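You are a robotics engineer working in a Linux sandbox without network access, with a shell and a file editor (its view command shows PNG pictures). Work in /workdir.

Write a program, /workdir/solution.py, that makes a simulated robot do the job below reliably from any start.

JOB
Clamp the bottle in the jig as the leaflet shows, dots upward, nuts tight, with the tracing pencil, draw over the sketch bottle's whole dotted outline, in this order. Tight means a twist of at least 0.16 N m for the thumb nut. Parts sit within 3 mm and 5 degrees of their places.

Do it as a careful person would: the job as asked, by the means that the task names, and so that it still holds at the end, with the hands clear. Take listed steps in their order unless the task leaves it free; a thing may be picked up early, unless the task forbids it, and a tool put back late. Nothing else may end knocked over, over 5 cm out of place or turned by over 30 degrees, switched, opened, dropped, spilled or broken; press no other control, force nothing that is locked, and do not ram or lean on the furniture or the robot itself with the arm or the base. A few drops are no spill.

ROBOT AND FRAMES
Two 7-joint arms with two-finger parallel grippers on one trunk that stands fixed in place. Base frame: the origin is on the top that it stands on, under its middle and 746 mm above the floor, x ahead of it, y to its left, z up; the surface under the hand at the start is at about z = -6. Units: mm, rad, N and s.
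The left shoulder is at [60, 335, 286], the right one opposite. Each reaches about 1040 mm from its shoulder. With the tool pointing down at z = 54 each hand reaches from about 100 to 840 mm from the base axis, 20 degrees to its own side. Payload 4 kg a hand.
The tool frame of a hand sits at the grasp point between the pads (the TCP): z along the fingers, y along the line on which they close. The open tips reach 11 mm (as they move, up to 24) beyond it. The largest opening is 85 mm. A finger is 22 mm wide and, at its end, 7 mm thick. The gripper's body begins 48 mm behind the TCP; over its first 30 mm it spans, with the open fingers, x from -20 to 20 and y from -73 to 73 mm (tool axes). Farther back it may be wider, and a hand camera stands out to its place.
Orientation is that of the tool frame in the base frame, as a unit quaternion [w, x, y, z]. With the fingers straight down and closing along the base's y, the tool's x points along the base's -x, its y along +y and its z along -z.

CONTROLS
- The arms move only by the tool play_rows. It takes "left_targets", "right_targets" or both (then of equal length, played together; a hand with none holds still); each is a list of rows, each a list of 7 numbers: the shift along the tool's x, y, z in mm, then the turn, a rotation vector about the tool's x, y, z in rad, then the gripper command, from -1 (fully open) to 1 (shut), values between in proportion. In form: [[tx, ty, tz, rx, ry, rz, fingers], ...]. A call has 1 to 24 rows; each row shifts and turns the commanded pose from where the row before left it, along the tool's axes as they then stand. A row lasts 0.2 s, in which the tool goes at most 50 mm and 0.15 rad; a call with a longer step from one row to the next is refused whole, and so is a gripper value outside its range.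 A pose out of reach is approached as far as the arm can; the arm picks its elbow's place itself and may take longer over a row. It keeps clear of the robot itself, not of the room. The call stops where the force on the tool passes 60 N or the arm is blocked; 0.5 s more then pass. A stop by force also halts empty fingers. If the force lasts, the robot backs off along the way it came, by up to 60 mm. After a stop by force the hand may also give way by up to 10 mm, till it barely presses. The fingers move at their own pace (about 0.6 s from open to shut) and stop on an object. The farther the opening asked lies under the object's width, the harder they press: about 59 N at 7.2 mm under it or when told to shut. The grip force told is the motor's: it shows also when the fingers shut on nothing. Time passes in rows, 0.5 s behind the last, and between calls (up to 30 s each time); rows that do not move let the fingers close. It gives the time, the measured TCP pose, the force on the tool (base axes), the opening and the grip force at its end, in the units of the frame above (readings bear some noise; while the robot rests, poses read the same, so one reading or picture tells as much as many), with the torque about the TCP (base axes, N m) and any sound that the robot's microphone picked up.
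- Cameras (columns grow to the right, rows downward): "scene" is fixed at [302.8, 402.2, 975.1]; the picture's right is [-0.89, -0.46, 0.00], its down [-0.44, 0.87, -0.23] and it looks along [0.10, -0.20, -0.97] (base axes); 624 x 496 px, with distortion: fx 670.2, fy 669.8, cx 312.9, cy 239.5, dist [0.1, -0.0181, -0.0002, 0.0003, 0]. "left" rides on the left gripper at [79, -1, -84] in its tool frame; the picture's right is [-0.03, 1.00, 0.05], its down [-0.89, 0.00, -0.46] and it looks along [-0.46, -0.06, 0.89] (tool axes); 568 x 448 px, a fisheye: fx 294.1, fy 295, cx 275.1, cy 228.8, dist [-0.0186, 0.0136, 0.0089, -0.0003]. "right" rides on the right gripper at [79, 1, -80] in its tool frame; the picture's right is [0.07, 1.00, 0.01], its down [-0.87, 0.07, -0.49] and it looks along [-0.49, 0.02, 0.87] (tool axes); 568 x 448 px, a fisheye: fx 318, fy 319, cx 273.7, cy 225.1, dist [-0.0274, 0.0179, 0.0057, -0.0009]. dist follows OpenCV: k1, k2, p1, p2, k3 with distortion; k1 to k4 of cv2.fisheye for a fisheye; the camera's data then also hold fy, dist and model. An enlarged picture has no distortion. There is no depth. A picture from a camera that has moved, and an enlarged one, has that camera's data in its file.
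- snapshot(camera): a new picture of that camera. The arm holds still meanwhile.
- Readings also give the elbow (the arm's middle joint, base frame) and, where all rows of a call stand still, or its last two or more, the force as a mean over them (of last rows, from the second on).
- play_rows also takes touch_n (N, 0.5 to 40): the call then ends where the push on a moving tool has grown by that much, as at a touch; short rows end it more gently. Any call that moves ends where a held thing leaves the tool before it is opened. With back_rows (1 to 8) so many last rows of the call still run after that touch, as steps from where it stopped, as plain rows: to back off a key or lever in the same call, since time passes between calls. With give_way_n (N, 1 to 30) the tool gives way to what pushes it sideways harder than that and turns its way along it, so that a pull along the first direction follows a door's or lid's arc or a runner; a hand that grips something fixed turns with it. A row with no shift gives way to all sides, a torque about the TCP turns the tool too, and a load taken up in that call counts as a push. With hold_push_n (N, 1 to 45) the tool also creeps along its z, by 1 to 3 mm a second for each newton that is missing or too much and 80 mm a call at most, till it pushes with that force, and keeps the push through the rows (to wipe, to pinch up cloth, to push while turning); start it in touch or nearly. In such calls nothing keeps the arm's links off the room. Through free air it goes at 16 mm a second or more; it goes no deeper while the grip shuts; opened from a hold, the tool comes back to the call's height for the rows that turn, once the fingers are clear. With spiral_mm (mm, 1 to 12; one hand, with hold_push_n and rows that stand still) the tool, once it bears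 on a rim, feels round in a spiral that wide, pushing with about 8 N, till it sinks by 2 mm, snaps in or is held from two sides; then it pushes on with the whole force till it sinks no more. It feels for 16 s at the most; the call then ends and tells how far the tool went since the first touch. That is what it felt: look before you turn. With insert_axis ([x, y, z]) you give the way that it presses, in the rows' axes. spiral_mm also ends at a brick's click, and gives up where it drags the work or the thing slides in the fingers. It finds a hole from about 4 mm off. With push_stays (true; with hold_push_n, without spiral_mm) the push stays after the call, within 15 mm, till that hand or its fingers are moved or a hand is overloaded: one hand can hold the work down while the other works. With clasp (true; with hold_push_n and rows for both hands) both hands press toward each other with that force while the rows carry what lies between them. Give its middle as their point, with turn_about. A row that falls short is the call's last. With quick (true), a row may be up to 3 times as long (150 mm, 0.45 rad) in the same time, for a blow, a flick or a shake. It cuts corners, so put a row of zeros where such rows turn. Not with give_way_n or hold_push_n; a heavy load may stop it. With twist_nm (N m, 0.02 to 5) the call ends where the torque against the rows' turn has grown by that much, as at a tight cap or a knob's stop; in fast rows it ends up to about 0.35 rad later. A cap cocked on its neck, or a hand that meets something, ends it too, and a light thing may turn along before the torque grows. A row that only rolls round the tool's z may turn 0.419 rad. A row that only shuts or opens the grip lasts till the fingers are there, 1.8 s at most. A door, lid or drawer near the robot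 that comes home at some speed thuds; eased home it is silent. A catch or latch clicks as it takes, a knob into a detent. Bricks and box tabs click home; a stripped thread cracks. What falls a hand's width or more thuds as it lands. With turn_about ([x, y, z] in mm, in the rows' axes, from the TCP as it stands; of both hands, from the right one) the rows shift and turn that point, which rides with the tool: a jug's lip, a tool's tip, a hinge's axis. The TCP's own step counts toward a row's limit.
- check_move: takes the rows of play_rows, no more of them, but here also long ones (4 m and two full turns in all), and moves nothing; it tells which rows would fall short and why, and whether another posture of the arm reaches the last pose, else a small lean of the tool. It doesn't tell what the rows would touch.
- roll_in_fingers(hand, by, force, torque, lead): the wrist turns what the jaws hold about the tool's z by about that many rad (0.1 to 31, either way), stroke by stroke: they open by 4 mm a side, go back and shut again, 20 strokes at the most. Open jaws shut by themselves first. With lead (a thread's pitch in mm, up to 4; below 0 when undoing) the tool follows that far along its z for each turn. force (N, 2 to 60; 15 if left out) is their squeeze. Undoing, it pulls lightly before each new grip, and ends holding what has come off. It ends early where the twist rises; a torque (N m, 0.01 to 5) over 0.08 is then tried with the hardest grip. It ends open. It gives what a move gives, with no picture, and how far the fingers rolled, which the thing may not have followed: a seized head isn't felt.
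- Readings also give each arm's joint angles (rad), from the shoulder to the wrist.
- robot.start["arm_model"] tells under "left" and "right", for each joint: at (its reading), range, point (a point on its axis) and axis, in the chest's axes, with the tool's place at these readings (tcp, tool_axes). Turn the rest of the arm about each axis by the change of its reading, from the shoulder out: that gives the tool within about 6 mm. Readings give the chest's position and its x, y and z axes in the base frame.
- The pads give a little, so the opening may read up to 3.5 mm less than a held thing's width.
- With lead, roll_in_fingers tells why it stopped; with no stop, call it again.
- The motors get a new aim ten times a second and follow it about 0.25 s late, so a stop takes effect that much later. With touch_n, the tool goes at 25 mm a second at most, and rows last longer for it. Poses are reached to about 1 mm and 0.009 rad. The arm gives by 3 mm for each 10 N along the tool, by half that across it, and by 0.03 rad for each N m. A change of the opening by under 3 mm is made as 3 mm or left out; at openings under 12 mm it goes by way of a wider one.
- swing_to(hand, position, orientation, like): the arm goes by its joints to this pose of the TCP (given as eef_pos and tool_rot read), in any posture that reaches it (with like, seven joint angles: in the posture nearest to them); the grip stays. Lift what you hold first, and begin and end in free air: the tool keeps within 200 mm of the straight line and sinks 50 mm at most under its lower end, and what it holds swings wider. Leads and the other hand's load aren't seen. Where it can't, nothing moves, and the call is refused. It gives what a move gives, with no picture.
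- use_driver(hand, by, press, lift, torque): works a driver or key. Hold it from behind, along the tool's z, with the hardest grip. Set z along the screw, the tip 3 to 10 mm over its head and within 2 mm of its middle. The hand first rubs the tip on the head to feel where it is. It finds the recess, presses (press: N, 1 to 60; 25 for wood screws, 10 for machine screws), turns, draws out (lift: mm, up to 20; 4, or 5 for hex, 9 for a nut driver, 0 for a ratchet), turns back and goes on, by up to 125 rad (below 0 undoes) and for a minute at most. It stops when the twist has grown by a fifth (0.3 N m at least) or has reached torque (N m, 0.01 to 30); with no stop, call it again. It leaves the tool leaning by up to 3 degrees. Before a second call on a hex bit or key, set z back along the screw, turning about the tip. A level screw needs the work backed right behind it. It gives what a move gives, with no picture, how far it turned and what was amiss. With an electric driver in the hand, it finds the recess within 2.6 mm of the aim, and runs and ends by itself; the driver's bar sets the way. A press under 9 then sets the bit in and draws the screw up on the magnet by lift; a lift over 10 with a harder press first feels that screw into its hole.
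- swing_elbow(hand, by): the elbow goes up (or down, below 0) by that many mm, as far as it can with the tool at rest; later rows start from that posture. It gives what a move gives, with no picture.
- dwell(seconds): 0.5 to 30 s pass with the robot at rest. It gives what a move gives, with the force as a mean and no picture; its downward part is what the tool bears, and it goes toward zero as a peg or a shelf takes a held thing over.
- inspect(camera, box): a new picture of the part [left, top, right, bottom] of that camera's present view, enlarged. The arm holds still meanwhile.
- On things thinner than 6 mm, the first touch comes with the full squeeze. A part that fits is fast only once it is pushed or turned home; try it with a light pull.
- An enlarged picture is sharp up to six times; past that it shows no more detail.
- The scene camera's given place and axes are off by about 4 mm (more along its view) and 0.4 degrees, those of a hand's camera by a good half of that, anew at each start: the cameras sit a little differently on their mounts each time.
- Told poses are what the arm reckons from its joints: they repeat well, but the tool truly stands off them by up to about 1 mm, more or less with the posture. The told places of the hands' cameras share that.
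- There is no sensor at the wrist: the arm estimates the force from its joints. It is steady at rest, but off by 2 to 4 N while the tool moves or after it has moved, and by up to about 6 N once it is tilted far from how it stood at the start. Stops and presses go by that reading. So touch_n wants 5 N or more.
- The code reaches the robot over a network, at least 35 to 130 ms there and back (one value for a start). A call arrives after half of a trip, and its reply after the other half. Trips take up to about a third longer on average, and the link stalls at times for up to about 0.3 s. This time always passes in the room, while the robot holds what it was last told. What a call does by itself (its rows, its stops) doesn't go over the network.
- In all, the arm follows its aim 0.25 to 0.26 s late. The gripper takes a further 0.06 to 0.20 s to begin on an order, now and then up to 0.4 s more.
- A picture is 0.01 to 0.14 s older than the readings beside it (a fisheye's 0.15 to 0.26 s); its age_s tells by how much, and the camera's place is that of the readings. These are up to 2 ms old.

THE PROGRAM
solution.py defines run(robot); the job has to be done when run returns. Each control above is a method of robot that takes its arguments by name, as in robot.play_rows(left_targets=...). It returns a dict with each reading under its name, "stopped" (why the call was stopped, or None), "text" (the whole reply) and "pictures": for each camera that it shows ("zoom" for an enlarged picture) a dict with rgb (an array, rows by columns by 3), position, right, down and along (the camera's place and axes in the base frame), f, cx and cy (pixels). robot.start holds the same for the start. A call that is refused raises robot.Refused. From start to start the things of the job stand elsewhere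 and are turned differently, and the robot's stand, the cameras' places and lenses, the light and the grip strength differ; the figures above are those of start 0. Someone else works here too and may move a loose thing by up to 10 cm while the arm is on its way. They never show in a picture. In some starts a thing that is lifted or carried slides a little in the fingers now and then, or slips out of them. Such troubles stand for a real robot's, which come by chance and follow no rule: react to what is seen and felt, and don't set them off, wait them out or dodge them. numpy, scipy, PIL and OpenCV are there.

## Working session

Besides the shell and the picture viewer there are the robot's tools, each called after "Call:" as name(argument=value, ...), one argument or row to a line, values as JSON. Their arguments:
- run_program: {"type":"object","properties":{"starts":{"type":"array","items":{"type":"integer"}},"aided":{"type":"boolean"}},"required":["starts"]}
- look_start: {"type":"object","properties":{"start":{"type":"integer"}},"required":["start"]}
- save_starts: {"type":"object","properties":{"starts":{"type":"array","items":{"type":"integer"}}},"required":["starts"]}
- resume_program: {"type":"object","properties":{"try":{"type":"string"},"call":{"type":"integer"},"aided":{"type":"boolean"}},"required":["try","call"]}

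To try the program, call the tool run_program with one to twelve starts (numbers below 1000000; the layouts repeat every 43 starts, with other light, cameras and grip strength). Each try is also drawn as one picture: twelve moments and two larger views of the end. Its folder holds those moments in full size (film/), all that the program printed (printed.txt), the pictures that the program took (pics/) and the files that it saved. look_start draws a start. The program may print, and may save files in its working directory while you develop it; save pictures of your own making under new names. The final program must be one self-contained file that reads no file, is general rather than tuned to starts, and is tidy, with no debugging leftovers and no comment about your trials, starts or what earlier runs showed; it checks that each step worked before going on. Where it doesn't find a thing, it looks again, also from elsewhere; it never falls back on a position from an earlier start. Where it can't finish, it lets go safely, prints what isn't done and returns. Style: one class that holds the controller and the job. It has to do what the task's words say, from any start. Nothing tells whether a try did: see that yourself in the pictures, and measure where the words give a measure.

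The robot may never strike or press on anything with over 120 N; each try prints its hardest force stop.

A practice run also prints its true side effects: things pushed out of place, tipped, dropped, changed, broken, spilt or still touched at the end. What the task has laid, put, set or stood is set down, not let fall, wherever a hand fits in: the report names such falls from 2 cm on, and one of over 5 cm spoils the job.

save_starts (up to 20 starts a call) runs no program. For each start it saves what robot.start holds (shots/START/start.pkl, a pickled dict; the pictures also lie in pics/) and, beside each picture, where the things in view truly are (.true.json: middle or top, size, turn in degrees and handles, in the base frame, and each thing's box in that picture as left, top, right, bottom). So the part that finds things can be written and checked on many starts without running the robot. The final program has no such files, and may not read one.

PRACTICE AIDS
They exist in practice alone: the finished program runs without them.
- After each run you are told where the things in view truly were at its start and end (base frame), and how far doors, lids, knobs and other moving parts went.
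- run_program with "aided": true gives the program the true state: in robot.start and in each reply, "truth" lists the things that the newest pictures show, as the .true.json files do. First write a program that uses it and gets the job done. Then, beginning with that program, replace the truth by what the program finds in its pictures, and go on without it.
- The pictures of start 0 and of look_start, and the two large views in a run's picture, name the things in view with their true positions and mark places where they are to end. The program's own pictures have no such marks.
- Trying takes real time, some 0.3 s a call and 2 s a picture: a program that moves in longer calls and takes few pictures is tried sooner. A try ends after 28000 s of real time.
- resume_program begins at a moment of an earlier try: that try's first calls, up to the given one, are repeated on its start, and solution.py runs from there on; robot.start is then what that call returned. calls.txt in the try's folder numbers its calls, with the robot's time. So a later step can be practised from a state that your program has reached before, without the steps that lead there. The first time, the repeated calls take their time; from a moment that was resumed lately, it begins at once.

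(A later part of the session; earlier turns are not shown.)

```bash
cd /workdir && cat src/g_plan.py
```

```text
    # ------------------------------------------------------------ planning and travel

    def kit_spheres(self, without=()):
        """Points on all things that stand on the table, as spheres."""
        points = [carried(pose, SHAPES[name]["skin"]) for name, pose in self.poses.items() if name not in without]
        radii = [8.0 if name == LEAFLET else 0.5 for name in self.poses if name not in without]
        return np.vstack([self.trunk, *[np.column_stack([p, np.full(len(p), r)]) for p, r in zip(points, radii)]])

    def other_arm(self, hand):
        return arm_spheres(self.arms[other(hand)], self.tool(other(hand)), self.reading[other(hand) + "_elbow"])

    def wall_room(self, stand):
        """How far, in mm, wrist and elbow keep from the walls behind and beside the leaflet, and from the shelf."""
        if LEAFLET not in self.poses:
            return np.inf
        wrist, elbow, shoulder = carried(inverse(self.poses[LEAFLET]), [stand[key] for key in ("wrist", "elbow", "shoulder")])
        side = max(620, shoulder[0] + 40)
        return min(80 - wrist[1], max(170, shoulder[1]) - elbow[1], side - wrist[0], side + 40 - elbow[0],
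                   *[max(90 - y, 570 - z, x) for x, y, z in (wrist, elbow)])

    def margin(self, hand, tool, opening, spheres):
        """How comfortable a tool pose is: below 0 it can't be taken, and 30 is as good as any."""
        arm = self.arms[hand]
        stand = posture(arm, tool)
        margin = min(30, stand["spare"] - 4, 80 * (arm["limits"][6] - 0.08 - abs(stand["roll"])), self.wall_room(stand),
                     2 * (carried(tool, HAND_CORNERS)[:, 2].min() - self.table - 8))
        return margin if margin < 0 else min(margin, 4 * clearance(arm, tool, opening, spheres) - 2)

    def approach_margin(self, hand, tool, opening, spheres, rise):
        """The least margin on the way to a tool pose from rise mm above it or behind it."""
        tips = carried(inverse(self.poses[JIG]) @ tool, tip_corners(opening))
        margin = 30 if (tips[:, 2] > PLATE_TOP * (np.abs(tips[:, :2]) < [PLATE_END, PLATE_SIDE]).all(1)).all() else -1
        for pose in [shift(z=height) @ tool for height in (0, rise / 3, rise)] + [tool @ shift(z=-45)] * int(tool[2, 2] > -0.97):
            if margin >= 0:
                margin = min(margin, self.margin(hand, pose, opening, spheres))
        return margin

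    def doubt(self, hand, tool):
        """A cost for tool poses like those that have led nowhere in the present step."""
        gaps = [gap(at_height(tool, 0), at_height(pose, 0)) for tried, pose in self.spoilt if tried == hand]
        return sum(30 * max(0.15, 1 - angle) for distance, angle in gaps if distance < 70)

    def route(self, hand, goal, alone=False, tries=120):
        """Poses, one row apart, on a roomy way to a goal, or None; alone leaves the other arm out of account."""
        arm, start, kit = self.arms[hand], self.aims[hand], self.kit_spheres()
        neighbour = self.other_arm(hand)[:1 if alone else None]
        name, in_hand = self.held.get(hand, (None, None))
        hang = carried(in_hand, SHAPES[name]["skin"])[:, 2].max() if name else 25

        def rooms(tool):
            load = solid_clearance(SHAPES[name]["solids"], tool @ in_hand, np.vstack([kit, neighbour])) if name else 80
            stand = posture(arm, tool)
            return np.array([clearance(arm, tool, self.opening(hand), kit), load, 25 + self.wall_room(stand),
                             spheres_gap(arm_spheres(arm, tool, stand["elbow"]), neighbour) - 8,
                             10 * stand["spare"], 500 * (arm["limits"][6] - abs(stand["roll"]))])

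        ends = [(start, rooms(start) - 2), (goal, rooms(goal) - 2)]
        least, best, best_lack = np.minimum(ends[0][1], 0.4), None, np.inf
        if (ends[1][1] + 2 < least).any():
            return None
        for way in itertools.islice(ways(arm, start, goal, self.joints(hand)[6], self.table + 155 + hang), tries):
            lack = 0
            for tool in way[::-3] + way[-2::-3] + way[-3::-3]:
                wanted = np.minimum(*[room + 0.15 * gap(end, tool)[0] for end, room in ends]).clip(None, 22)
                room = rooms(tool)
                lack = max(lack, *(wanted - room)) if (room >= least).all() else np.inf
                if lack >= best_lack:
                    break
            else:
                best, best_lack = way, lack
            if best_lack < 1:
                break
        return best

    def travel(self, hand, goal):
        """Takes the hand through free air to a goal above the table; the other arm makes way."""
        self.busy, self.last_goal = hand, goal
        distance, angle = gap(self.aims[hand], goal)
        if distance < 15 and angle < 0.15:
            way = straight(self.aims[hand], goal, 30)
        else:
            way = self.route(hand, goal, alone=True)
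            if way:
                self.make_way(other(hand), swept(self.arms[hand], [self.aims[hand], *way[::2], goal, shift(z=-90) @ goal]))
            way = way and self.route(hand, goal)
        if not way:
            raise Trouble(f"there is no clear way for the {hand} hand")
        self.drive(hand, way)

    def drive(self, hand, way):
        for first in range(0, len(way), 12):
            stopped = self.follow(hand, way[first:first + 12])
            self.straighten(hand)
            self.check_hold(hand)
            if stopped:
                raise Trouble(f"the {hand} hand was stopped on its way")

    def straighten(self, hand, beyond=60.0):
        """Brings an elbow that has swung aside back up, as the plans expect it."""
        drop = posture(self.arms[hand], self.tool(hand))["elbow"] - self.reading[hand + "_elbow"]
        if norm(drop) > beyond:
            self.reading = self.robot.swing_elbow(hand=hand, by=float(max(drop[2], 10)))

    def waiting_places(self, hand):
        """Poses in which the hand can wait, each with a cost for how much of the work it crowds or hides."""
        arm, leaflet, kit = self.arms[hand], self.poses[LEAFLET], self.kit_spheres()
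        area = carried(leaflet, [(x, y, 20) for x in np.linspace(-420, 440, 16) for y in np.linspace(-420, -10, 8)])
        eye = self.lens("scene")["pose"][:3, 3]
        rays = unit(area - eye)
        for azimuth, (radius, height) in itertools.product(np.linspace(-2.6, 2.6, 27), (TUCKED, (320, 250), (450, 250), (600, 380))):
            x, y = arm["shoulder"][:2] + radius * np.array([np.cos(azimuth), np.sin(azimuth)])
            place = pointing_down(x, y, self.table + height, azimuth)
            if self.wall_room(posture(arm, place)) > 0 and clearance(arm, place, 85, kit) > 30:
                spheres = swept(arm, [place])
                hides = (norm(np.cross(rays[:, None], spheres[:, :3] - eye)) < spheres[:, 3]).any(1).mean()
                yield hides + 2 * np.mean(norm(area[:, :2] - [x, y]) < 240) - min(abs(y), 550) / 1500 + (height + radius) / 2000, place

    def make_way(self, hand, needed, room=55.0):
        """Takes the hand to a waiting place, unless it is well clear of the spheres that the other arm needs."""
        arm, now = self.arms[hand], self.tool(hand)
        if spheres_gap(arm_spheres(arm, now, self.reading[hand + "_elbow"]), needed) >= room:
            return
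        options = [(cost + 0.1 * max(0, room + 15 - spheres_gap(swept(arm, [place]), needed)) + gap(now, place)[0] / 8000, place)
                   for cost, place in self.waiting_places(hand)]
        for _, place in sorted(options, key=lambda option: option[0]):
            if gap(now, place)[0] < 20:
                return
            way = self.route(hand, place, tries=12)
            if way:
                self.drive(hand, way)
                return

    def seats(self, name):
        """The poses that a part may take in the jig, and how far above them its way in begins."""
        crosswise = (np.pi / 2, -np.pi / 2)
        if name in NUTS:
            side = HOLE_OFFSET * NUT_SIDES[name]
            poses, rise = [flat_pose(STUD_X, side, THREAD_TOP, a) for a in np.arange(12) * np.pi / 6], 30
        else:
            poses, rise = {
                BELLY_CHOCK: ([flat_pose(PEG_X, 0, PLATE_TOP, a) for a in crosswise], 45),
                NECK_CHOCK: ([flat_pose(STUD_X, 0, PLATE_TOP, a) for a in crosswise], 95),
                BAR: ([flat_pose(STUD_X, 0, BAR_IN_JIG, a) for a in crosswise], 55),
                BOTTLE: ([shift(-1, 0, BOTTLE_IN_JIG)], 75),
                PENCIL: ([flat_pose(33, 0, BOTTLE_IN_JIG + 20, a) for a in np.arange(12) * np.pi / 6], 50),
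            }[name]
        return [self.poses[JIG] @ pose for pose in poses], rise

    def plan(self, name, pose, grips, places, rise=45, touched=(), hands=HANDS):
        """The best way to bring a thing from a pose, or in the hand that has it, to one of the places.

        Touched are the things that it meets there. A plan has a merit, and if there is a way, all else about it.
        """
        holder = self.holder(name) if pose is None else None
        if holder:
            grips, hands = [(0, inverse(self.held[holder][1]), self.opening(holder))], [holder]
        around, beside = self.kit_spheres(without=[name, HOLDERS.get(name)]), self.kit_spheres(without=[name, *touched])
        best = dict(merit=-np.inf)
        for (cost, grip, width), hand in itertools.product(grips, hands):
            cost += 0 if holder else 3 * (hand != self.busy) + self.doubt(hand, pose @ grip)
            if 30 - cost <= best["merit"]:
                continue
            taking, gape = (30, 0) if holder else max(
                (self.approach_margin(hand, pose @ grip, width + gape, around, 45) * share, gape) for gape, share in ((20, 1), (9, 0.6)))
            for place in places:
                if taking < 0 or taking - cost <= best["merit"]:
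                    break
                margin = min(taking, self.approach_margin(hand, place @ grip, width + 10, beside, rise))
                merit = margin - cost - self.doubt(hand, place @ grip)
                if margin >= 0 and merit > best["merit"]:
                    best = dict(merit=merit, hand=hand, grip=grip, width=width, gape=gape, place=place)
        return best

    def plan_seat(self, name, pose=None, hands=HANDS):
        """The best way to bring a thing to its seat in the jig, which takes one of its usual grips."""
        pose, grips = self.poses.get(name) if pose is None else pose, SHAPES[name]["grips"]
        if pose is None:
            grip = inverse(self.held[self.holder(name)][1])
            if not any(np.less(gap(grip, usual), (12, 0.25)).all() for _, usual, _ in grips):
                return dict(merit=-np.inf)
        return self.plan(name, pose, grips, *self.seats(name), [JIG, *self.fitted], hands)

    def free_spots(self, name):
        """Spots among the things, where the table is sure to be, with room for one of them; the handiest first."""
        around = self.kit_spheres(without=[name])
        around = around[around[:, 2] < 200]
        spread = hull([point[:2] for point in [pose[:3, 3] for pose in self.poses.values()] + list(self.trunk[self.trunk[:, 2] < 1])
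                       + list(carried(self.poses[LEAFLET], grid((-300, 300), (-250, 0), [0])))])
        spots = grid(np.arange(-300, 800, 20), np.arange(-600, 600, 20))
        spots = spots[(spots @ spread[:, :2].T + spread[:, 2]).max(1) < 0]
        room = (cdist(spots, around[:, :2]) - around[:, 3]).min(1) - SHAPES[name]["radius"]
        order, chosen = np.argsort(norm(spots - HANDY) - 4 * room.clip(None, 80)), []
        for spot in spots[order][room[order] > 20]:
            if all(norm(spot - earlier) > 90 for earlier in chosen):
                chosen.append(spot)
        return chosen[:10]

    def plan_relay(self, name):
        """A way to a spot from which a thing can go on to the jig, or else onto its end, from which it can be righted."""
        pose, shape = self.poses.get(name), SHAPES[name]
        upright = pose is not None and pose[2, 2] > 0.95
        grips = shape["grips"] + ([] if pose is None or name == PENCIL and upright else turning_grips(name, pose))
        if name == PENCIL:
            places = [self.poses[PENCIL_BLOCK] @ flat_pose(0, 0, PENCIL_IN_BLOCK, yaw) for yaw in np.arange(32) * np.pi / 16]
            return self.plan(name, pose, grips, [] if upright else places, touched=[PENCIL_BLOCK])
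        ends = np.unique([side * np.pi / 2 * axis for axis, _, _ in shape.get("pinches", []) if not axis[2] for side in (1, -1)], axis=0)
        for rotations, spot in itertools.product(([0 * X], [] if upright else ends), self.free_spots(name)):
            places = [flat_pose(*spot, self.table, yaw) @ resting(name, rotation)
                      for yaw in np.arange(8) * np.pi / 4 for rotation in rotations]
            while places:
                plan = self.plan(name, pose, grips, places)
                if "hand" in plan and (rotations is ends or "hand" in self.plan_seat(name, plan["place"])):
                    return plan
                places = [place for place in places if place is not plan.get("place", place)]
        return dict(merit=-np.inf)

    def holds(self, hand, spots):
        """Poses in which a hand can press on one of the spots, each with its merit and the spheres that the arm needs."""
        arm, kit = self.arms[hand], self.kit_spheres()
        for spot in spots:
            frame = self.poses[JIG] @ shift(*spot)
            around = kit[(kit[:, 2] + kit[:, 3] > frame[2, 3] + 2) & (norm(kit[:, :3] - frame[:3, 3]) > 10)]
            for cost, pose in pressing_poses():
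                tool, margin = frame @ pose, 30 if spot[1] * pose[1, 2] < 14 else -1
                for stop in (tool, shift(z=12) @ tool, drawn_back(tool)):
                    margin = margin if margin < 0 else min(margin, self.margin(hand, stop, 0, around))
                if margin >= 0:
                    merit = min(margin, clearance(arm, tool, 0, self.trunk)) - cost - 30
                    yield merit, tool, swept(arm, [tool, drawn_back(tool)])

    def plan_with_hold(self, hand, ways_to_work, spots):
        """The best way for a hand to work while the other one presses on one of the spots, and that hand's poses for it.

        The ways come best first, each as a merit, poses in the jig's frame, and spheres for the arm and for what it holds.
        """
        best, holds = dict(merit=-np.inf), None
        for working, poses, needed, load in ways_to_work:
            if working <= best["merit"] + 2:
                break
            holds = list(self.holds(other(hand), spots)) if holds is None else holds
            padded = needed + np.outer((needed[:, 2] - self.table - 150).clip(0, 300) / 20, [0, 0, 0, 1])
            rooms = [(merit, spheres_gap(spheres, padded), tool) for merit, tool, spheres in holds if working + merit > best["merit"] - 10]
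            merits = sorted(((min(merit, 2 * room - 30), tool) for merit, room, tool in rooms
                             if room > 0 and solid_clearance(hand_solids(0), tool, load) > 2), key=lambda option: -option[0])
            if merits and working + merits[0][0] > best["merit"]:
                best = dict(merit=working + merits[0][0], hand=hand, poses=poses,
                            holds=[inverse(self.poses[JIG]) @ tool for _, tool in merits[:40]])
        return best

    def strokes(self, hand, name):
        """Ways for a hand to turn a nut; the poses lie along one stroke."""
        arm, jig, around = self.arms[hand], self.poses[JIG], self.kit_spheres(without=[JIG, *self.fitted])
        on_nut = shift(STUD_X, HOLE_OFFSET * NUT_SIDES[name], NUT_IN_JIG) @ SHAPES[name]["grips"][0][1]
        middle = -arm["roll_sense"] * posture(arm, jig @ on_nut)["roll"]
        poses = [on_nut @ turn((middle + 0.3 * step) * Z) for step in range(-8, 9)]
        margins = [self.approach_margin(hand, jig @ pose, 36, around, 22) for pose in poses]
        options = [(min(margins[first:first + steps + 1]) - cost - 1.2 * abs(first + steps / 2 - 8)
                    - self.doubt(hand, jig @ poses[first]), poses[first:first + steps + 1])
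                   for steps, cost in ((8, 0), (4, 9), (2, 22)) for first in range(17 - steps)
                   if min(margins[first:first + steps + 1]) >= 0]
        elbow, aside = posture(arm, jig @ on_nut)["elbow"], unit(np.cross(Z, (jig @ on_nut)[:3, 3] - arm["shoulder"]))
        for merit, stroke in sorted(options, key=lambda option: -option[0]):
            swings = (20 + 6 * len(stroke)) * np.linspace(-1, 1, len(stroke))
            needed = [arm_spheres(arm, jig @ pose, elbow + swing * aside) for pose, swing in zip(stroke, swings)]
            yield merit, stroke, np.vstack(needed[::2]), []

    def slants(self, hand, grip):
        """Ways for a hand to draw with the pencil in a grip; the poses bound the drawing, and the last lies above it."""
        arm, jig, around = self.arms[hand], self.poses[JIG], self.kit_spheres(without=[JIG, PENCIL, *self.fitted])
        options = []
        for along, across, spin in itertools.product((0, -0.25, 0.25, -0.5, 0.5), (0, -0.2, 0.2), np.arange(12) * np.pi / 6):
            pencil = turn(np.array([across, along, 0])) @ turn(spin * Z)
            poses = [shift(*point) @ pencil @ grip for point in DRAWING_BOUNDS]
            margin = min(self.margin(hand, jig @ pose, SHAPES[PENCIL]["width"], around) for pose in poses)
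            if margin >= 0:
                glance = np.arccos(unit((pencil @ grip @ self.mounts[hand])[:3, 3])[2])
                cost = 30 * along ** 2 + 25 * abs(across) + 40 * max(0, glance - 0.55) + self.doubt(hand, jig @ poses[-1])
                options.append((margin - cost, poses, pencil[:3, 2]))
        for merit, poses, axis in sorted(options, key=lambda option: -option[0]):
            load = [(*carried(jig, point + height * axis), radius) for point in DRAWING_BOUNDS
                    for height, radius in ((0, 1), (8, 2), (16, 4), (26, 4), (38, 9), (50, 9))]
            yield merit, poses, swept(arm, [jig @ pose for pose in poses]), np.array(load)

    def plan_screwing(self, name):
        """The best way to tighten a nut. A hold on the bottle comes first, as it also keeps that from creeping round."""
        best = dict(merit=-np.inf)
        for spots, hand in itertools.product((BOTTLE_SPOTS[:1], PLATE_SPOTS), sorted(HANDS, key=lambda hand: hand != self.busy)):
            if best["merit"] < (-15 if spots is PLATE_SPOTS else 15):
                best = max(best, self.plan_with_hold(hand, self.strokes(hand, name), spots), key=lambda plan: plan["merit"])
        return best

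    def plan_drawing(self, hand, grip):
        return self.plan_with_hold(hand, self.slants(hand, grip), BOTTLE_SPOTS)
```

```bash
cd /workdir && cat src/i_job.py src/k_steps.py
```

```text
    # ------------------------------------------------------------ taking and setting down

    def settle(self, hand, goal, within=0.3):
        """Moves to a goal close by. The joints stick in very small moves, so it backs off before each correction."""
        for _ in range(5):
            self.move(hand, goal, 12)
            self.rest()
            if norm((goal - self.tool(hand))[:3, 3] * [1, 1, 0.4]) < within:
                return
            self.move(hand, shift(1.2, 1.2, 2) @ goal)
        self.move(hand, goal)

    def wriggle(self, hand, width, force=8.0):
        """Presses the held thing down in a small spiral till it slips on."""
        self.play(hand, [[0.0] * 6 + [self.grips[hand]]] * 2, hold_push_n=force, spiral_mm=width,
                  insert_axis=[float(v) for v in -self.tool(hand)[2, :3]])
        self.aims[hand] = self.tool(hand)

    def feel(self, hand, goal, force=10.0):
        """Moves slowly toward a goal till something is touched; gives how far above the goal the tool ends."""
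        self.move(hand, goal, 4, touch_n=force)
        return self.tool(hand)[2, 3] - goal[2, 3]

    def rise(self, hand, height, step=15.0):
        self.move(hand, within_reach(self.arms[hand], shift(z=height) @ self.aims[hand], 4), step)

    def take(self, name, plan):
        """Picks a thing up as planned, unless it turns out to have moved."""
        hand, grip, width = plan["hand"], plan["grip"], plan["width"]
        self.set_fingers(hand, width + plan["gape"])
        self.travel(hand, within_reach(self.arms[hand], shift(z=15) @ self.poses[name] @ grip @ shift(z=-70)))
        if not self.watch(hand, name):
            return
        goal = self.poses[name] @ grip
        for pose in (goal @ shift(z=-45), goal):
            self.feel(hand, pose)
            if gap(self.tool(hand), pose)[0] > 3.5:
                self.move(hand, self.tool(hand) @ shift(z=-50), 10)
                raise Trouble(f"something is in the way of the {name}")
        self.settle(hand, goal, 0.35 if name in NUTS else 0.8)
        self.set_fingers(hand, 0)
        self.rest()
        if abs(self.opening(hand) - width) > 3:
            self.set_fingers(hand, width + plan["gape"])
            self.rise(hand, 60)
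            raise Trouble(f"the fingers missed the {name}")
        self.held[hand] = name, inverse(self.tool(hand)) @ self.poses.pop(name)
        self.rise(hand, 45, 8)
        self.check_hold(hand)

    def fetch(self, name, planner):
        """Gets a thing into a hand in a grip that the planner can use, by way of other places if need be; gives the plan."""
        for _ in range(14):
            if name in self.lost:
                self.search(name)
            hand, plan = self.holder(name), planner()
            if hand and "hand" in plan:
                return plan
            if "hand" not in plan:
                plan = self.plan_relay(name)
                self.note("relay", name, plan["merit"], plan.get("place", np.eye(4))[:3, 2:].T.ravel())
            self.note("plan", name, plan["merit"], plan.get("hand"), plan.get("gape"))
            if "hand" not in plan:
                self.shift_jig(planner)
            elif not hand:
                self.take(name, plan)
            elif name == PENCIL:
                self.put_pencil_back()
            else:
                self.set_down(hand, plan["place"])
        raise Trouble(f"the {name} couldn't be picked up")

    def set_down(self, hand, place):
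        self.travel(hand, shift(z=45) @ place @ inverse(self.held[hand][1]))
        self.fit_in_hand(hand, 0)
        self.feel(hand, shift(z=-5) @ place @ inverse(self.held[hand][1]), 6)
        self.let_go(hand)

    def shift_jig(self, planner):
        raise Trouble("no room")

    def let_go(self, hand, clear=60.0):
        self.check_hold(hand)
        name, in_hand = self.held.pop(hand)
        self.poses[name] = self.tool(hand) @ in_hand
        self.set_fingers(hand, self.opening(hand) + 10)
        self.rise(hand, clear, 10)

    def holding_at(self, hand, seat):
        """The tool pose that brings the held thing to a pose in the jig's frame."""
        return self.poses[JIG] @ seat @ inverse(self.held[hand][1])

    def bring_over(self, hand, seat, height, details=()):
        """Measures the jig and the held thing, and brings that to the height above the table, over its seat."""
        over = at_height(seat, height)
        for _ in range(3):
            tool = shift(z=70) @ self.holding_at(hand, over)
            spheres = np.vstack([self.kit_spheres(), self.other_arm(hand)])
            lookouts = [within_reach(self.arms[hand], shift(z=max(0, 60 - height)) @ tool @ shift(y=y)) for y in (-35, 35)]
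            self.travel(hand, max(lookouts, key=lambda pose: self.margin(hand, pose, self.opening(hand), spheres)))
            if self.watch(hand, JIG, details):
                break
        else:
            raise Trouble("the jig base isn't at rest")
        self.fit_in_hand(hand)
        above = self.holding_at(hand, over)
        self.move(hand, within_reach(self.arms[hand], at_height(above, self.aims[hand][2, 3] - 10)), 20)
        self.feel(hand, shift(z=8) @ above)
        self.fit_in_hand(hand)
        self.settle(hand, self.holding_at(hand, over))

    # ------------------------------------------------------------ building the jig

    def mount(self, name):
        """Sets a chock, the bottle, the clamp bar or a nut in its place."""
        if name in self.fitted:
            return
        if name in self.lost and self.is_seated(self.measure_jig(), name):
            return
        plan = self.fetch(name, partial(self.plan_seat, name))
        hand, seat = plan["hand"], inverse(self.poses[JIG]) @ plan["place"]
        entry = {BELLY_CHOCK: PEG_TOP, BOTTLE: BOTTLE_IN_JIG + 22}.get(name, STUD_TOP)
        sides = [NUT_SIDES[name]] if name in NUTS else [] if name == BOTTLE else [-1, 1]
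        for _ in range(3):
            self.bring_over(hand, seat, entry + 4, [(seat[0, 3], side * HOLE_OFFSET, z) for side in sides for z in (entry - 16, entry)])
            if self.lower(hand, self.holding_at(hand, seat)):
                break
            self.move(hand, self.holding_at(hand, at_height(seat, entry + 15)), 4, touch_n=25)
        else:
            raise Trouble(f"the {name} doesn't go into its place")
        if name == BOTTLE:
            self.rise(hand, 1.5)
            self.move(hand, nudged(self.aims[hand], self.poses[JIG], [3, 0, 0, 0, 0, 0]), 1, pressing=True, touch_n=15)
        self.let_go(hand, 85)
        self.lost[name] = self.poses[name]
        if not (self.watch(hand, JIG) and self.is_seated(hand, name) or self.is_seated(self.measure_jig(), name)):
            raise Trouble(f"the {name} doesn't sit in its place")

    def is_seated(self, hand, name):
        """Looks whether a part sits in its place in the jig, and notes it as fitted or as lost."""
        seat = self.poses[name] = self.seats(name)[0][0]
        if name in NUTS:
            height = self.nut_height(hand, name)
            seated = height is not None and height < THREAD_TOP - NUT_IN_JIG + 3.5
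        else:
            seated = self.sight(hand, name, tilt=0.03) and np.less(gap(seat, self.poses[name]), (7 if name == BOTTLE else 2.7, 0.07)).all()
        if seated:
            self.fitted.append(name)
        del (self.lost if seated else self.poses)[name]
        return seated

    def lower(self, hand, goal):
        """Lowers the held thing onto its seat, easing it over edges that catch; tells whether it got there."""
        left, before = self.feel(hand, shift(z=-3) @ goal, 8) - 3, np.inf
        self.check_hold(hand)
        while 3.5 < left < before - 2:
            self.wriggle(hand, 1.5)
            self.check_hold(hand)
            left, before = (self.tool(hand) - goal)[2, 3], left
        self.note("left", left, self.force(hand))
        return left <= 3.5

    @contextmanager
    def holding_down(self, hand, holds):
        """Presses on the work meanwhile: the base is so light that it turns with a nut, and the bottle follows the pencil."""
        self.set_fingers(hand, 0)
        for hold in holds:
            goal = self.poses[JIG] @ hold
            start, way = self.aims[hand], self.route(hand, drawn_back(goal), tries=40)
            if not way:
                continue
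            self.drive(hand, way)
            try:
                self.move(hand, shift(z=12) @ goal, 10, touch_n=10)
                if self.feel(hand, shift(z=-6) @ goal, 8) < 10:
                    self.move(hand, shift(z=-5) @ self.tool(hand), 3, pressing=True)
                    self.note("hold", self.force(hand), (self.tool(hand) - goal)[:3, 3])
                    yield
                    return
            finally:
                self.move(hand, shift(z=12) @ goal, 4)
                self.drive(hand, [*straight(self.aims[hand], way[-1], 15), *way[-2::-1], start])
        raise Trouble("the jig can't be held down")

    def twist(self, hand):
        """The last joint's angle, and the torque about the upright that the arm reads there."""
        return self.joints(hand)[6], self.reading[hand + "_torque"][2]

    def reach_nut(self, hand, name, stroke):
        goal = self.poses[JIG] @ stroke[0]
        self.set_fingers(hand, 36)
        if any(self.feel(hand, shift(z=height) @ goal) > 3 for height in (22, 0)):
            raise Trouble(f"something is in the way of the {name}")
        self.settle(hand, goal)

    def grip_nut(self, hand, name, first, opening):
        self.set_fingers(hand, 36)
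        self.move(hand, first)
        self.straighten(hand, 130)
        self.set_fingers(hand, opening)
        if abs(self.opening(hand) - SHAPES[name]["width"]) > 2.5:
            raise Trouble(f"the {name} isn't between the fingers")

    def run_down(self, hand, name, stroke, angle):
        """Turns a loose nut by up to an angle."""
        first, last = self.poses[JIG] @ stroke[0], shift(z=-0.8) @ self.poses[JIG] @ stroke[-1]
        for _ in range(int(angle / gap(first, last)[1])):
            self.grip_nut(hand, name, first, 19)
            if self.move(hand, last, pressing=True, twist_nm=0.7):
                self.note("early stop")
                break
        self.set_fingers(hand, 36)

    def tighten(self, hand, name, stroke):
        """Turns a nut in small steps till it resists well over TIGHT; gives that twist.

        The arm's torque reading depends on the wrist's angle, so a stroke with open fingers gives its zero.
        """
        first = self.poses[JIG] @ stroke[0]
        steps = straight(first, self.poses[JIG] @ stroke[-1], 30, 0.101)
        idle, twists = [], []
        for pose in steps:
            self.move(hand, pose)
            idle.append(self.twist(hand))
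        self.note("idle", np.array(idle).T)
        while len(twists) < 200:
            self.grip_nut(hand, name, first, 0)
            for pose in steps:
                self.move(hand, pose, pressing=True)
                angle, torque = self.twist(hand)
                twists.append(torque - np.interp(angle, *np.transpose(sorted(idle))))
                for count, share in ((4, 1.8), (12, 1.25)):
                    if len(twists) >= count and np.mean(twists[-count:]) > share * TIGHT:
                        self.note("twists", np.array(twists))
                        return np.mean(twists[-count:])
        self.note("twists", np.array(twists))
        raise Trouble(f"the {name} doesn't come tight")

    def screw(self, name):
        """Runs a nut down its stud and tightens it."""
        plan = self.plan_screwing(name)
        if "hand" not in plan:
            raise Trouble(f"there is no room to turn the {name}")
        hand, stroke = plan["hand"], plan["poses"]
        self.note("screw", hand, plan["merit"], len(stroke), plan["holds"][0][:3, 3])
        self.set_fingers(hand, 44)
        self.travel(hand, within_reach(self.arms[hand], shift(z=75) @ self.poses[JIG] @ stroke[0]))
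        self.make_way(other(hand), swept(self.arms[hand], [self.poses[JIG] @ pose for pose in stroke]), 70)
        if not self.watch(hand, JIG):
            raise Trouble("the jig has moved")
        loose = self.nut_height(hand, name)
        if loose is None:
            raise Trouble(f"the {name} isn't seen on its stud")
        self.reach_nut(hand, name, stroke)
        self.move(hand, self.poses[JIG] @ stroke[len(stroke) // 2])
        self.straighten(hand, 30)
        with self.holding_down(other(hand), plan["holds"]):
            try:
                self.run_down(hand, name, stroke, 2 * np.pi * (min(loose, THREAD_TOP - NUT_IN_JIG) - 0.7) / LEAD)
                twist = self.tighten(hand, name, stroke[2:7] if len(stroke) > 5 else stroke)
            finally:
                self.set_fingers(hand, 36)
                self.move(hand, self.poses[JIG] @ stroke[len(stroke) // 2])
        self.rise(hand, 75)
        self.note("tight", twist, self.nut_height(hand, name))

    # ------------------------------------------------------------ the whole job

    def recover(self):
        """After trouble, notes what has left the fingers and gets both hands up into free air."""
        self.rest(1.5)
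        for hand in HANDS:
            with suppress(Trouble):
                self.check_hold(hand)
            self.aims[hand] = self.tool(hand)
            low = self.table + 150 - self.aims[hand][2, 3]
            if low > 0:
                self.rise(hand, low, 8)

    def attempt(self, step, tries=8):
        """Carries a step out, trying other ways after trouble; gives the last trouble if none worked."""
        self.spoilt.clear()
        for _ in range(tries):
            try:
                step()
                return None
            except (Trouble, self.robot.Refused) as trouble:
                reason = str(trouble)
                self.note("TROUBLE", reason)
            if self.busy:
                self.spoilt.append((self.busy, self.last_goal))
            self.recover()
        return reason

    def steps(self):
        yield "finding the kit", self.survey
        for name in (BELLY_CHOCK, NECK_CHOCK, BOTTLE, BAR, *NUTS):
            yield f"fitting the {name}", partial(self.mount, name)
            if name == BOTTLE:
                yield "turning the dots upward", self.align_bottle
        for name in NUTS:
            yield f"tightening the {name}", partial(self.screw, name)
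        yield "tracing the outline", self.draw
        yield "putting the pencil back", self.put_pencil_back
```

```bash
cd /workdir && cat src/j_draw.py
```

```text
    # ------------------------------------------------------------ the bottle's dots

    def dots_view(self, hand):
        corners = on_bottle(np.array(list(itertools.product((-3, 64), (-28, 0, 28)))))
        view = self.enlarge(hand, carried(self.poses[BOTTLE], corners), 5)
        if view is None:
            raise Trouble("the bottle is out of sight")
        self.note("skin", view["file"])
        return view

    def study_bottle(self):
        """Measures the bottle in the jig, with its frame turned to the dots; gives their spots, or None if not all show."""
        for _ in range(3):
            self.poses[BOTTLE] = self.poses[JIG] @ shift(z=BOTTLE_IN_JIG)
            hand = self.look_down_on(carried(self.poses[BOTTLE], (25, 0, BELLY_RADIUS)))
            if self.watch(hand, JIG) and self.sight(hand, BOTTLE):
                break
        else:
            raise Trouble("the bottle isn't seen in the jig")
        skin = unrolled(self.dots_view(hand), self.poses[BOTTLE])
        self.keep_skin(skin)
        spots = blue_dots(skin)
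        dots = closed_loop(spots) if 5 < len(spots) < 120 else spots[:0]
        around = dots[:, 1].mean() if len(dots) > 5 else 2 * BELLY_RADIUS
        self.poses[BOTTLE] = self.poses[BOTTLE] @ turn(-around / BELLY_RADIUS * X)
        self.note("bottle", len(dots), self.bottle_offsets()[0].round(1), np.degrees(self.bottle_offsets()[1]).round(1))
        whole = len(dots) > 30 and norm(dots - np.roll(dots, 1, 0)).max() < 10
        return dots - [0, around] if whole else None

    def bottle_offsets(self):
        """How far the bottle lies short of the end stop, and how far its dots are turned from the top."""
        pose = inverse(self.poses[JIG]) @ self.poses[BOTTLE]
        return STOP_X - BOTTLE_BODY[-1][0] - pose[0, 3], rotation_vector(pose)[0]

    def align_bottle(self, short=1.2, askew=0.04):
        """Turns the dots up and slides the bottle to the end stop, unless it lies that well; gives the dots' spots."""
        for _ in range(14):
            dots = self.study_bottle()
            offset, roll = self.bottle_offsets()
            if dots is not None and offset < short and abs(roll) < askew:
                return dots
            short, askew = min(short + 0.3, 2.5), min(askew + 0.01, 0.075)
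            self.turn_bottle(offset + 1.2, -roll)
        raise Trouble("the bottle doesn't lie with its dots upward")

    def turn_bottle(self, slide, roll):
        around, first, options = self.kit_spheres(without=[JIG, *self.fitted]), level(self.poses[BOTTLE]), []
        for hand, (cost, grip), most in itertools.product(HANDS, SHAPES[BOTTLE]["grips"], (0.8, 0.4, 0.2)):
            last = first @ shift(x=slide) @ turn(np.clip(roll, -most, most) * X)
            if abs(grip[0, 3] - 12) < 5 and abs((last @ grip)[2, 1]) < 0.42:
                margin = min(self.approach_margin(hand, pose @ grip, 66, around, 60) for pose in (first, last))
                cost += 3 * (hand != self.busy) + 50 * max(0, abs(roll) - most) + 1000 * (margin < 0)
                options.append((margin - cost, hand, first @ grip, last @ grip))
        merit, hand, start, goal = max(options, key=lambda option: option[0])
        if merit < -500:
            raise Trouble("the bottle is out of reach")
        self.set_fingers(hand, 66)
        self.travel(hand, shift(z=60) @ start)
        if self.feel(hand, start) > 3:
            raise Trouble("something is in the way of the bottle")
        self.settle(hand, start)
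        self.set_fingers(hand, SHAPES[BOTTLE]["width"] - 3)
        self.move(hand, goal, 2, 0.04, pressing=True, touch_n=15)
        self.set_fingers(hand, 66)
        self.rise(hand, 60, 10)

    # ------------------------------------------------------------ drawing

    def tip(self, hand):
        """Where the pencil's tip is, in the bottle's frame."""
        return (inverse(self.poses[BOTTLE]) @ self.tool(hand) @ self.held[hand][1])[:3, 3]

    def tip_to(self, hand, point):
        """The tool pose that brings the pencil's tip to a point in the bottle's frame."""
        now = (self.aims[hand] @ self.held[hand][1])[:3, 3]
        return shift(*(carried(self.poses[BOTTLE], point) - now)) @ self.aims[hand]

    def tip_ray(self, hand):
        """Points in the tool frame, on the camera's line of sight to the pencil's tip."""
        self.check_hold(hand)
        pencil = self.tool(hand) @ self.held[hand][1]
        view = self.enlarge(hand, pencil[:3, 3], 11)
        pixel = lead_tip(view, pencil)
        self.note("tip", view["file"], pixel)
        if pixel is None:
            raise Trouble("the pencil's tip isn't seen")
        return self.mounts[hand][:3, 3] + np.outer(np.arange(140, 210, 0.1), sight_lines(view, pixel) @ view["tool"][:3, :3])

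    def touch_down(self, hand, spot, height):
        """Lowers the pencil onto a spot, from a height that covers all doubt; gives the force read in the air."""
        outward = outward_at(spot)
        self.move(hand, self.tip_to(hand, on_bottle(spot) + (height + 3) * outward), 10)
        self.move(hand, self.tip_to(hand, on_bottle(spot) + height * outward))
        up, forces = self.poses[BOTTLE][:3, :3] @ outward, [self.force(hand)]
        for _ in range(int(5 * height + 8)):
            self.move(hand, shift(*-0.4 * up) @ self.aims[hand], pressing=True)
            forces.append(self.force(hand))
            idle = np.median(forces[-10:-2] or forces[:1], axis=0)
            if min((forces[-2:] - idle) @ up) > 1.6:
                self.note("touch", np.round(forces @ up, 1), skin_height(self.tip(hand)).round(1))
                return idle
        raise Trouble("the pencil doesn't touch the bottle")

    def register(self, hand, dots):
        """With the tip on the bottle, finds from pictures where the dots and the tip are; gives how far off they were."""
        self.rest()
        before, pose = self.tip(hand), follow_dots(self.dots_view(hand), self.poses[BOTTLE], dots)
        if pose is None:
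            raise Trouble("the dots aren't where they were")
        self.poses[BOTTLE], ray = pose, self.tip_ray(hand)
        inside = skin_height(carried(inverse(pose) @ self.tool(hand), ray)) < 0
        if not inside.any():
            raise Trouble("the pencil isn't on the bottle")
        self.held[hand][1][:3, 3] = ray[inside.argmax()]
        self.note("register", self.tip(hand) - before, self.held[hand][1][:3, 3], np.multiply(self.bottle_offsets(), [1, 57.3]))
        return norm((self.tip(hand) - before)[:2])

    def trace(self, hand, path, idle):
        """Draws along a path of close spots, beginning in touch; gives the spots that the tip was pressed along.

        The arm is springy and the tip drags behind its aim, so each step pulls the tip toward a spot a little ahead.
        """
        bottle = self.poses[BOTTLE]
        axis = (inverse(bottle) @ self.aims[hand] @ self.held[hand][1])[:3, 2]
        give = SIDE_GIVE * np.eye(3) + (END_GIVE - SIDE_GIVE) * np.outer(axis, axis)
        at, push, drag, felt, drawn = 0, 0.7 * PENCIL_PUSH, 0.6 * PENCIL_PUSH, [PENCIL_PUSH], [np.zeros((0, 2))]
        for _ in range(len(path) // 3):
            tip = self.tip(hand)
            at += norm(path[at:at + 30] - spot_under(tip)).argmin()
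            if at >= len(path) - 9:
                self.note("trace", np.round(felt, 1))
                return np.vstack(drawn)
            outward = outward_at(path[at + 8])
            goal = on_bottle(path[at + 8]) + skin_height(tip) * outward
            onward = unit(goal - tip)
            stopped = self.move(hand, self.tip_to(hand, goal + give @ (drag * onward - push * outward)), 1.2, pressing=True)
            felt.append((self.force(hand) - idle) @ bottle[:3, :3] @ outward)
            if stopped or felt[-1] > 15 or norm(self.tip(hand) - on_bottle(path[at + 8])) > 6:
                break
            if min(felt[-2:]) > 1:
                drawn.append(np.linspace(spot_under(tip), spot_under(self.tip(hand)), 10))
            push = np.clip(push + 0.35 * np.clip(PENCIL_PUSH - felt[-1], -3, 3), 0, 9)
            drag = np.clip(drag + 0.4 * (goal - self.tip(hand)) @ onward / SIDE_GIVE, 0, 8)
        self.note("trace", np.round(felt, 1))
        raise Trouble("the pencil doesn't follow the outline")

    def trace_outline(self, hand, dots):
        """Goes round the outline and back, half by half, till all of it has been drawn over."""
        loop = evenly(dots, 0.25)
        loop = np.roll(loop, -(loop[:, 0] + np.abs(loop[:, 1])).argmin(), 0)
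        tip, half = self.held[hand][1][:3, 3], len(loop) // 2
        self.move(hand, self.tip_to(hand, on_bottle(dots.mean(0))) @ shift(*28 * unit(self.mounts[hand][:3, 3] - tip)), 10)
        self.rest()
        ray = self.tip_ray(hand)
        slip = ray[norm((ray - tip) / [1, 1, 3]).argmin()] - tip
        tip += slip
        idle = self.touch_down(hand, loop[0], 5 + norm(slip))
        self.register(hand, dots)
        blank = np.ones(len(loop), bool)
        for count, (sense, first) in enumerate(itertools.product((1, -1, 1, -1), (0, half)), 1):
            if norm(spot_under(self.tip(hand)) - loop).min() > 0.8:
                self.rise(hand, 5)
                self.touch_down(hand, loop[first], 2.5)
            path = loop[(first + sense * np.arange(-16, half + 17)) % len(loop)]
            drawn = self.trace(hand, path, idle)
            self.note("miss", np.percentile(cdist(drawn, loop).min(1), [50, 90, 100]))
            if self.register(hand, dots) < 1.8:
                blank &= cdist(loop, drawn).min(1, initial=np.inf) > 1.2
            self.note("blank", blank.sum())
            if count >= 4 and not blank.any():
                return
        raise Trouble("a part of the outline isn't drawn over")

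    def plan_pencil(self):
        """The best way to draw with the pencil, and to take it for that."""
        best = dict(merit=-np.inf)
        for hand in [self.holder(PENCIL)] if self.holder(PENCIL) else HANDS:
            plan = self.plan_seat(PENCIL, hands=[hand])
            if plan["merit"] > best["merit"]:
                drawing = self.plan_drawing(hand, plan["grip"])
                best = max(best, {**plan, **drawing, "merit": plan["merit"] + drawing["merit"] - 30}, key=lambda option: option["merit"])
        return best

    def draw(self):
        """Traces the dotted outline with the pencil, while the other hand keeps the bottle from rolling."""
        self.put_pencil_back()
        dots = self.align_bottle()
        plan = self.fetch(PENCIL, self.plan_pencil)
        hand = plan["hand"]
        self.note("draw", hand, plan["merit"], plan["poses"][0][:3, 2], plan["holds"][0][:3, 2], plan["holds"][0][:3, 3])
        self.make_way(other(hand), swept(self.arms[hand], [self.poses[JIG] @ pose for pose in plan["poses"]]))
        self.travel(hand, self.poses[JIG] @ plan["poses"][-1])
        if not self.watch(hand, JIG):
            raise Trouble("the jig has moved")
        with self.holding_down(other(hand), plan["holds"]):
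            try:
                self.trace_outline(hand, dots)
            finally:
                self.rise(hand, 15, 8)
                self.move(hand, self.poses[JIG] @ plan["poses"][-1], 10)

    def put_pencil_back(self):
        """Stands the pencil in its block, wherever it is."""
        for _ in range(8):
            if PENCIL in self.lost:
                self.search(PENCIL)
            if self.riders(PENCIL):
                return
            hand, plan = self.holder(PENCIL), self.plan_relay(PENCIL)
            if "hand" not in plan:
                break
            if not hand:
                self.take(PENCIL, plan)
                continue
            seat = inverse(self.poses[PENCIL_BLOCK]) @ plan["place"] @ plan["grip"]
            self.travel(hand, within_reach(self.arms[hand], shift(z=65) @ self.poses[PENCIL_BLOCK] @ seat))
            if self.watch(hand, PENCIL_BLOCK):
                goal = self.poses[PENCIL_BLOCK] @ seat
                self.feel(hand, shift(z=39) @ goal, 6)
                self.settle(hand, shift(z=39) @ goal)
                if self.feel(hand, goal, 6) < 14:
                    self.let_go(hand, 85)
                    self.watch(hand, PENCIL)
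                else:
                    self.rise(hand, 45)
                    self.fit_in_hand(hand, 0)
        raise Trouble("the pencil doesn't go into its block")
```

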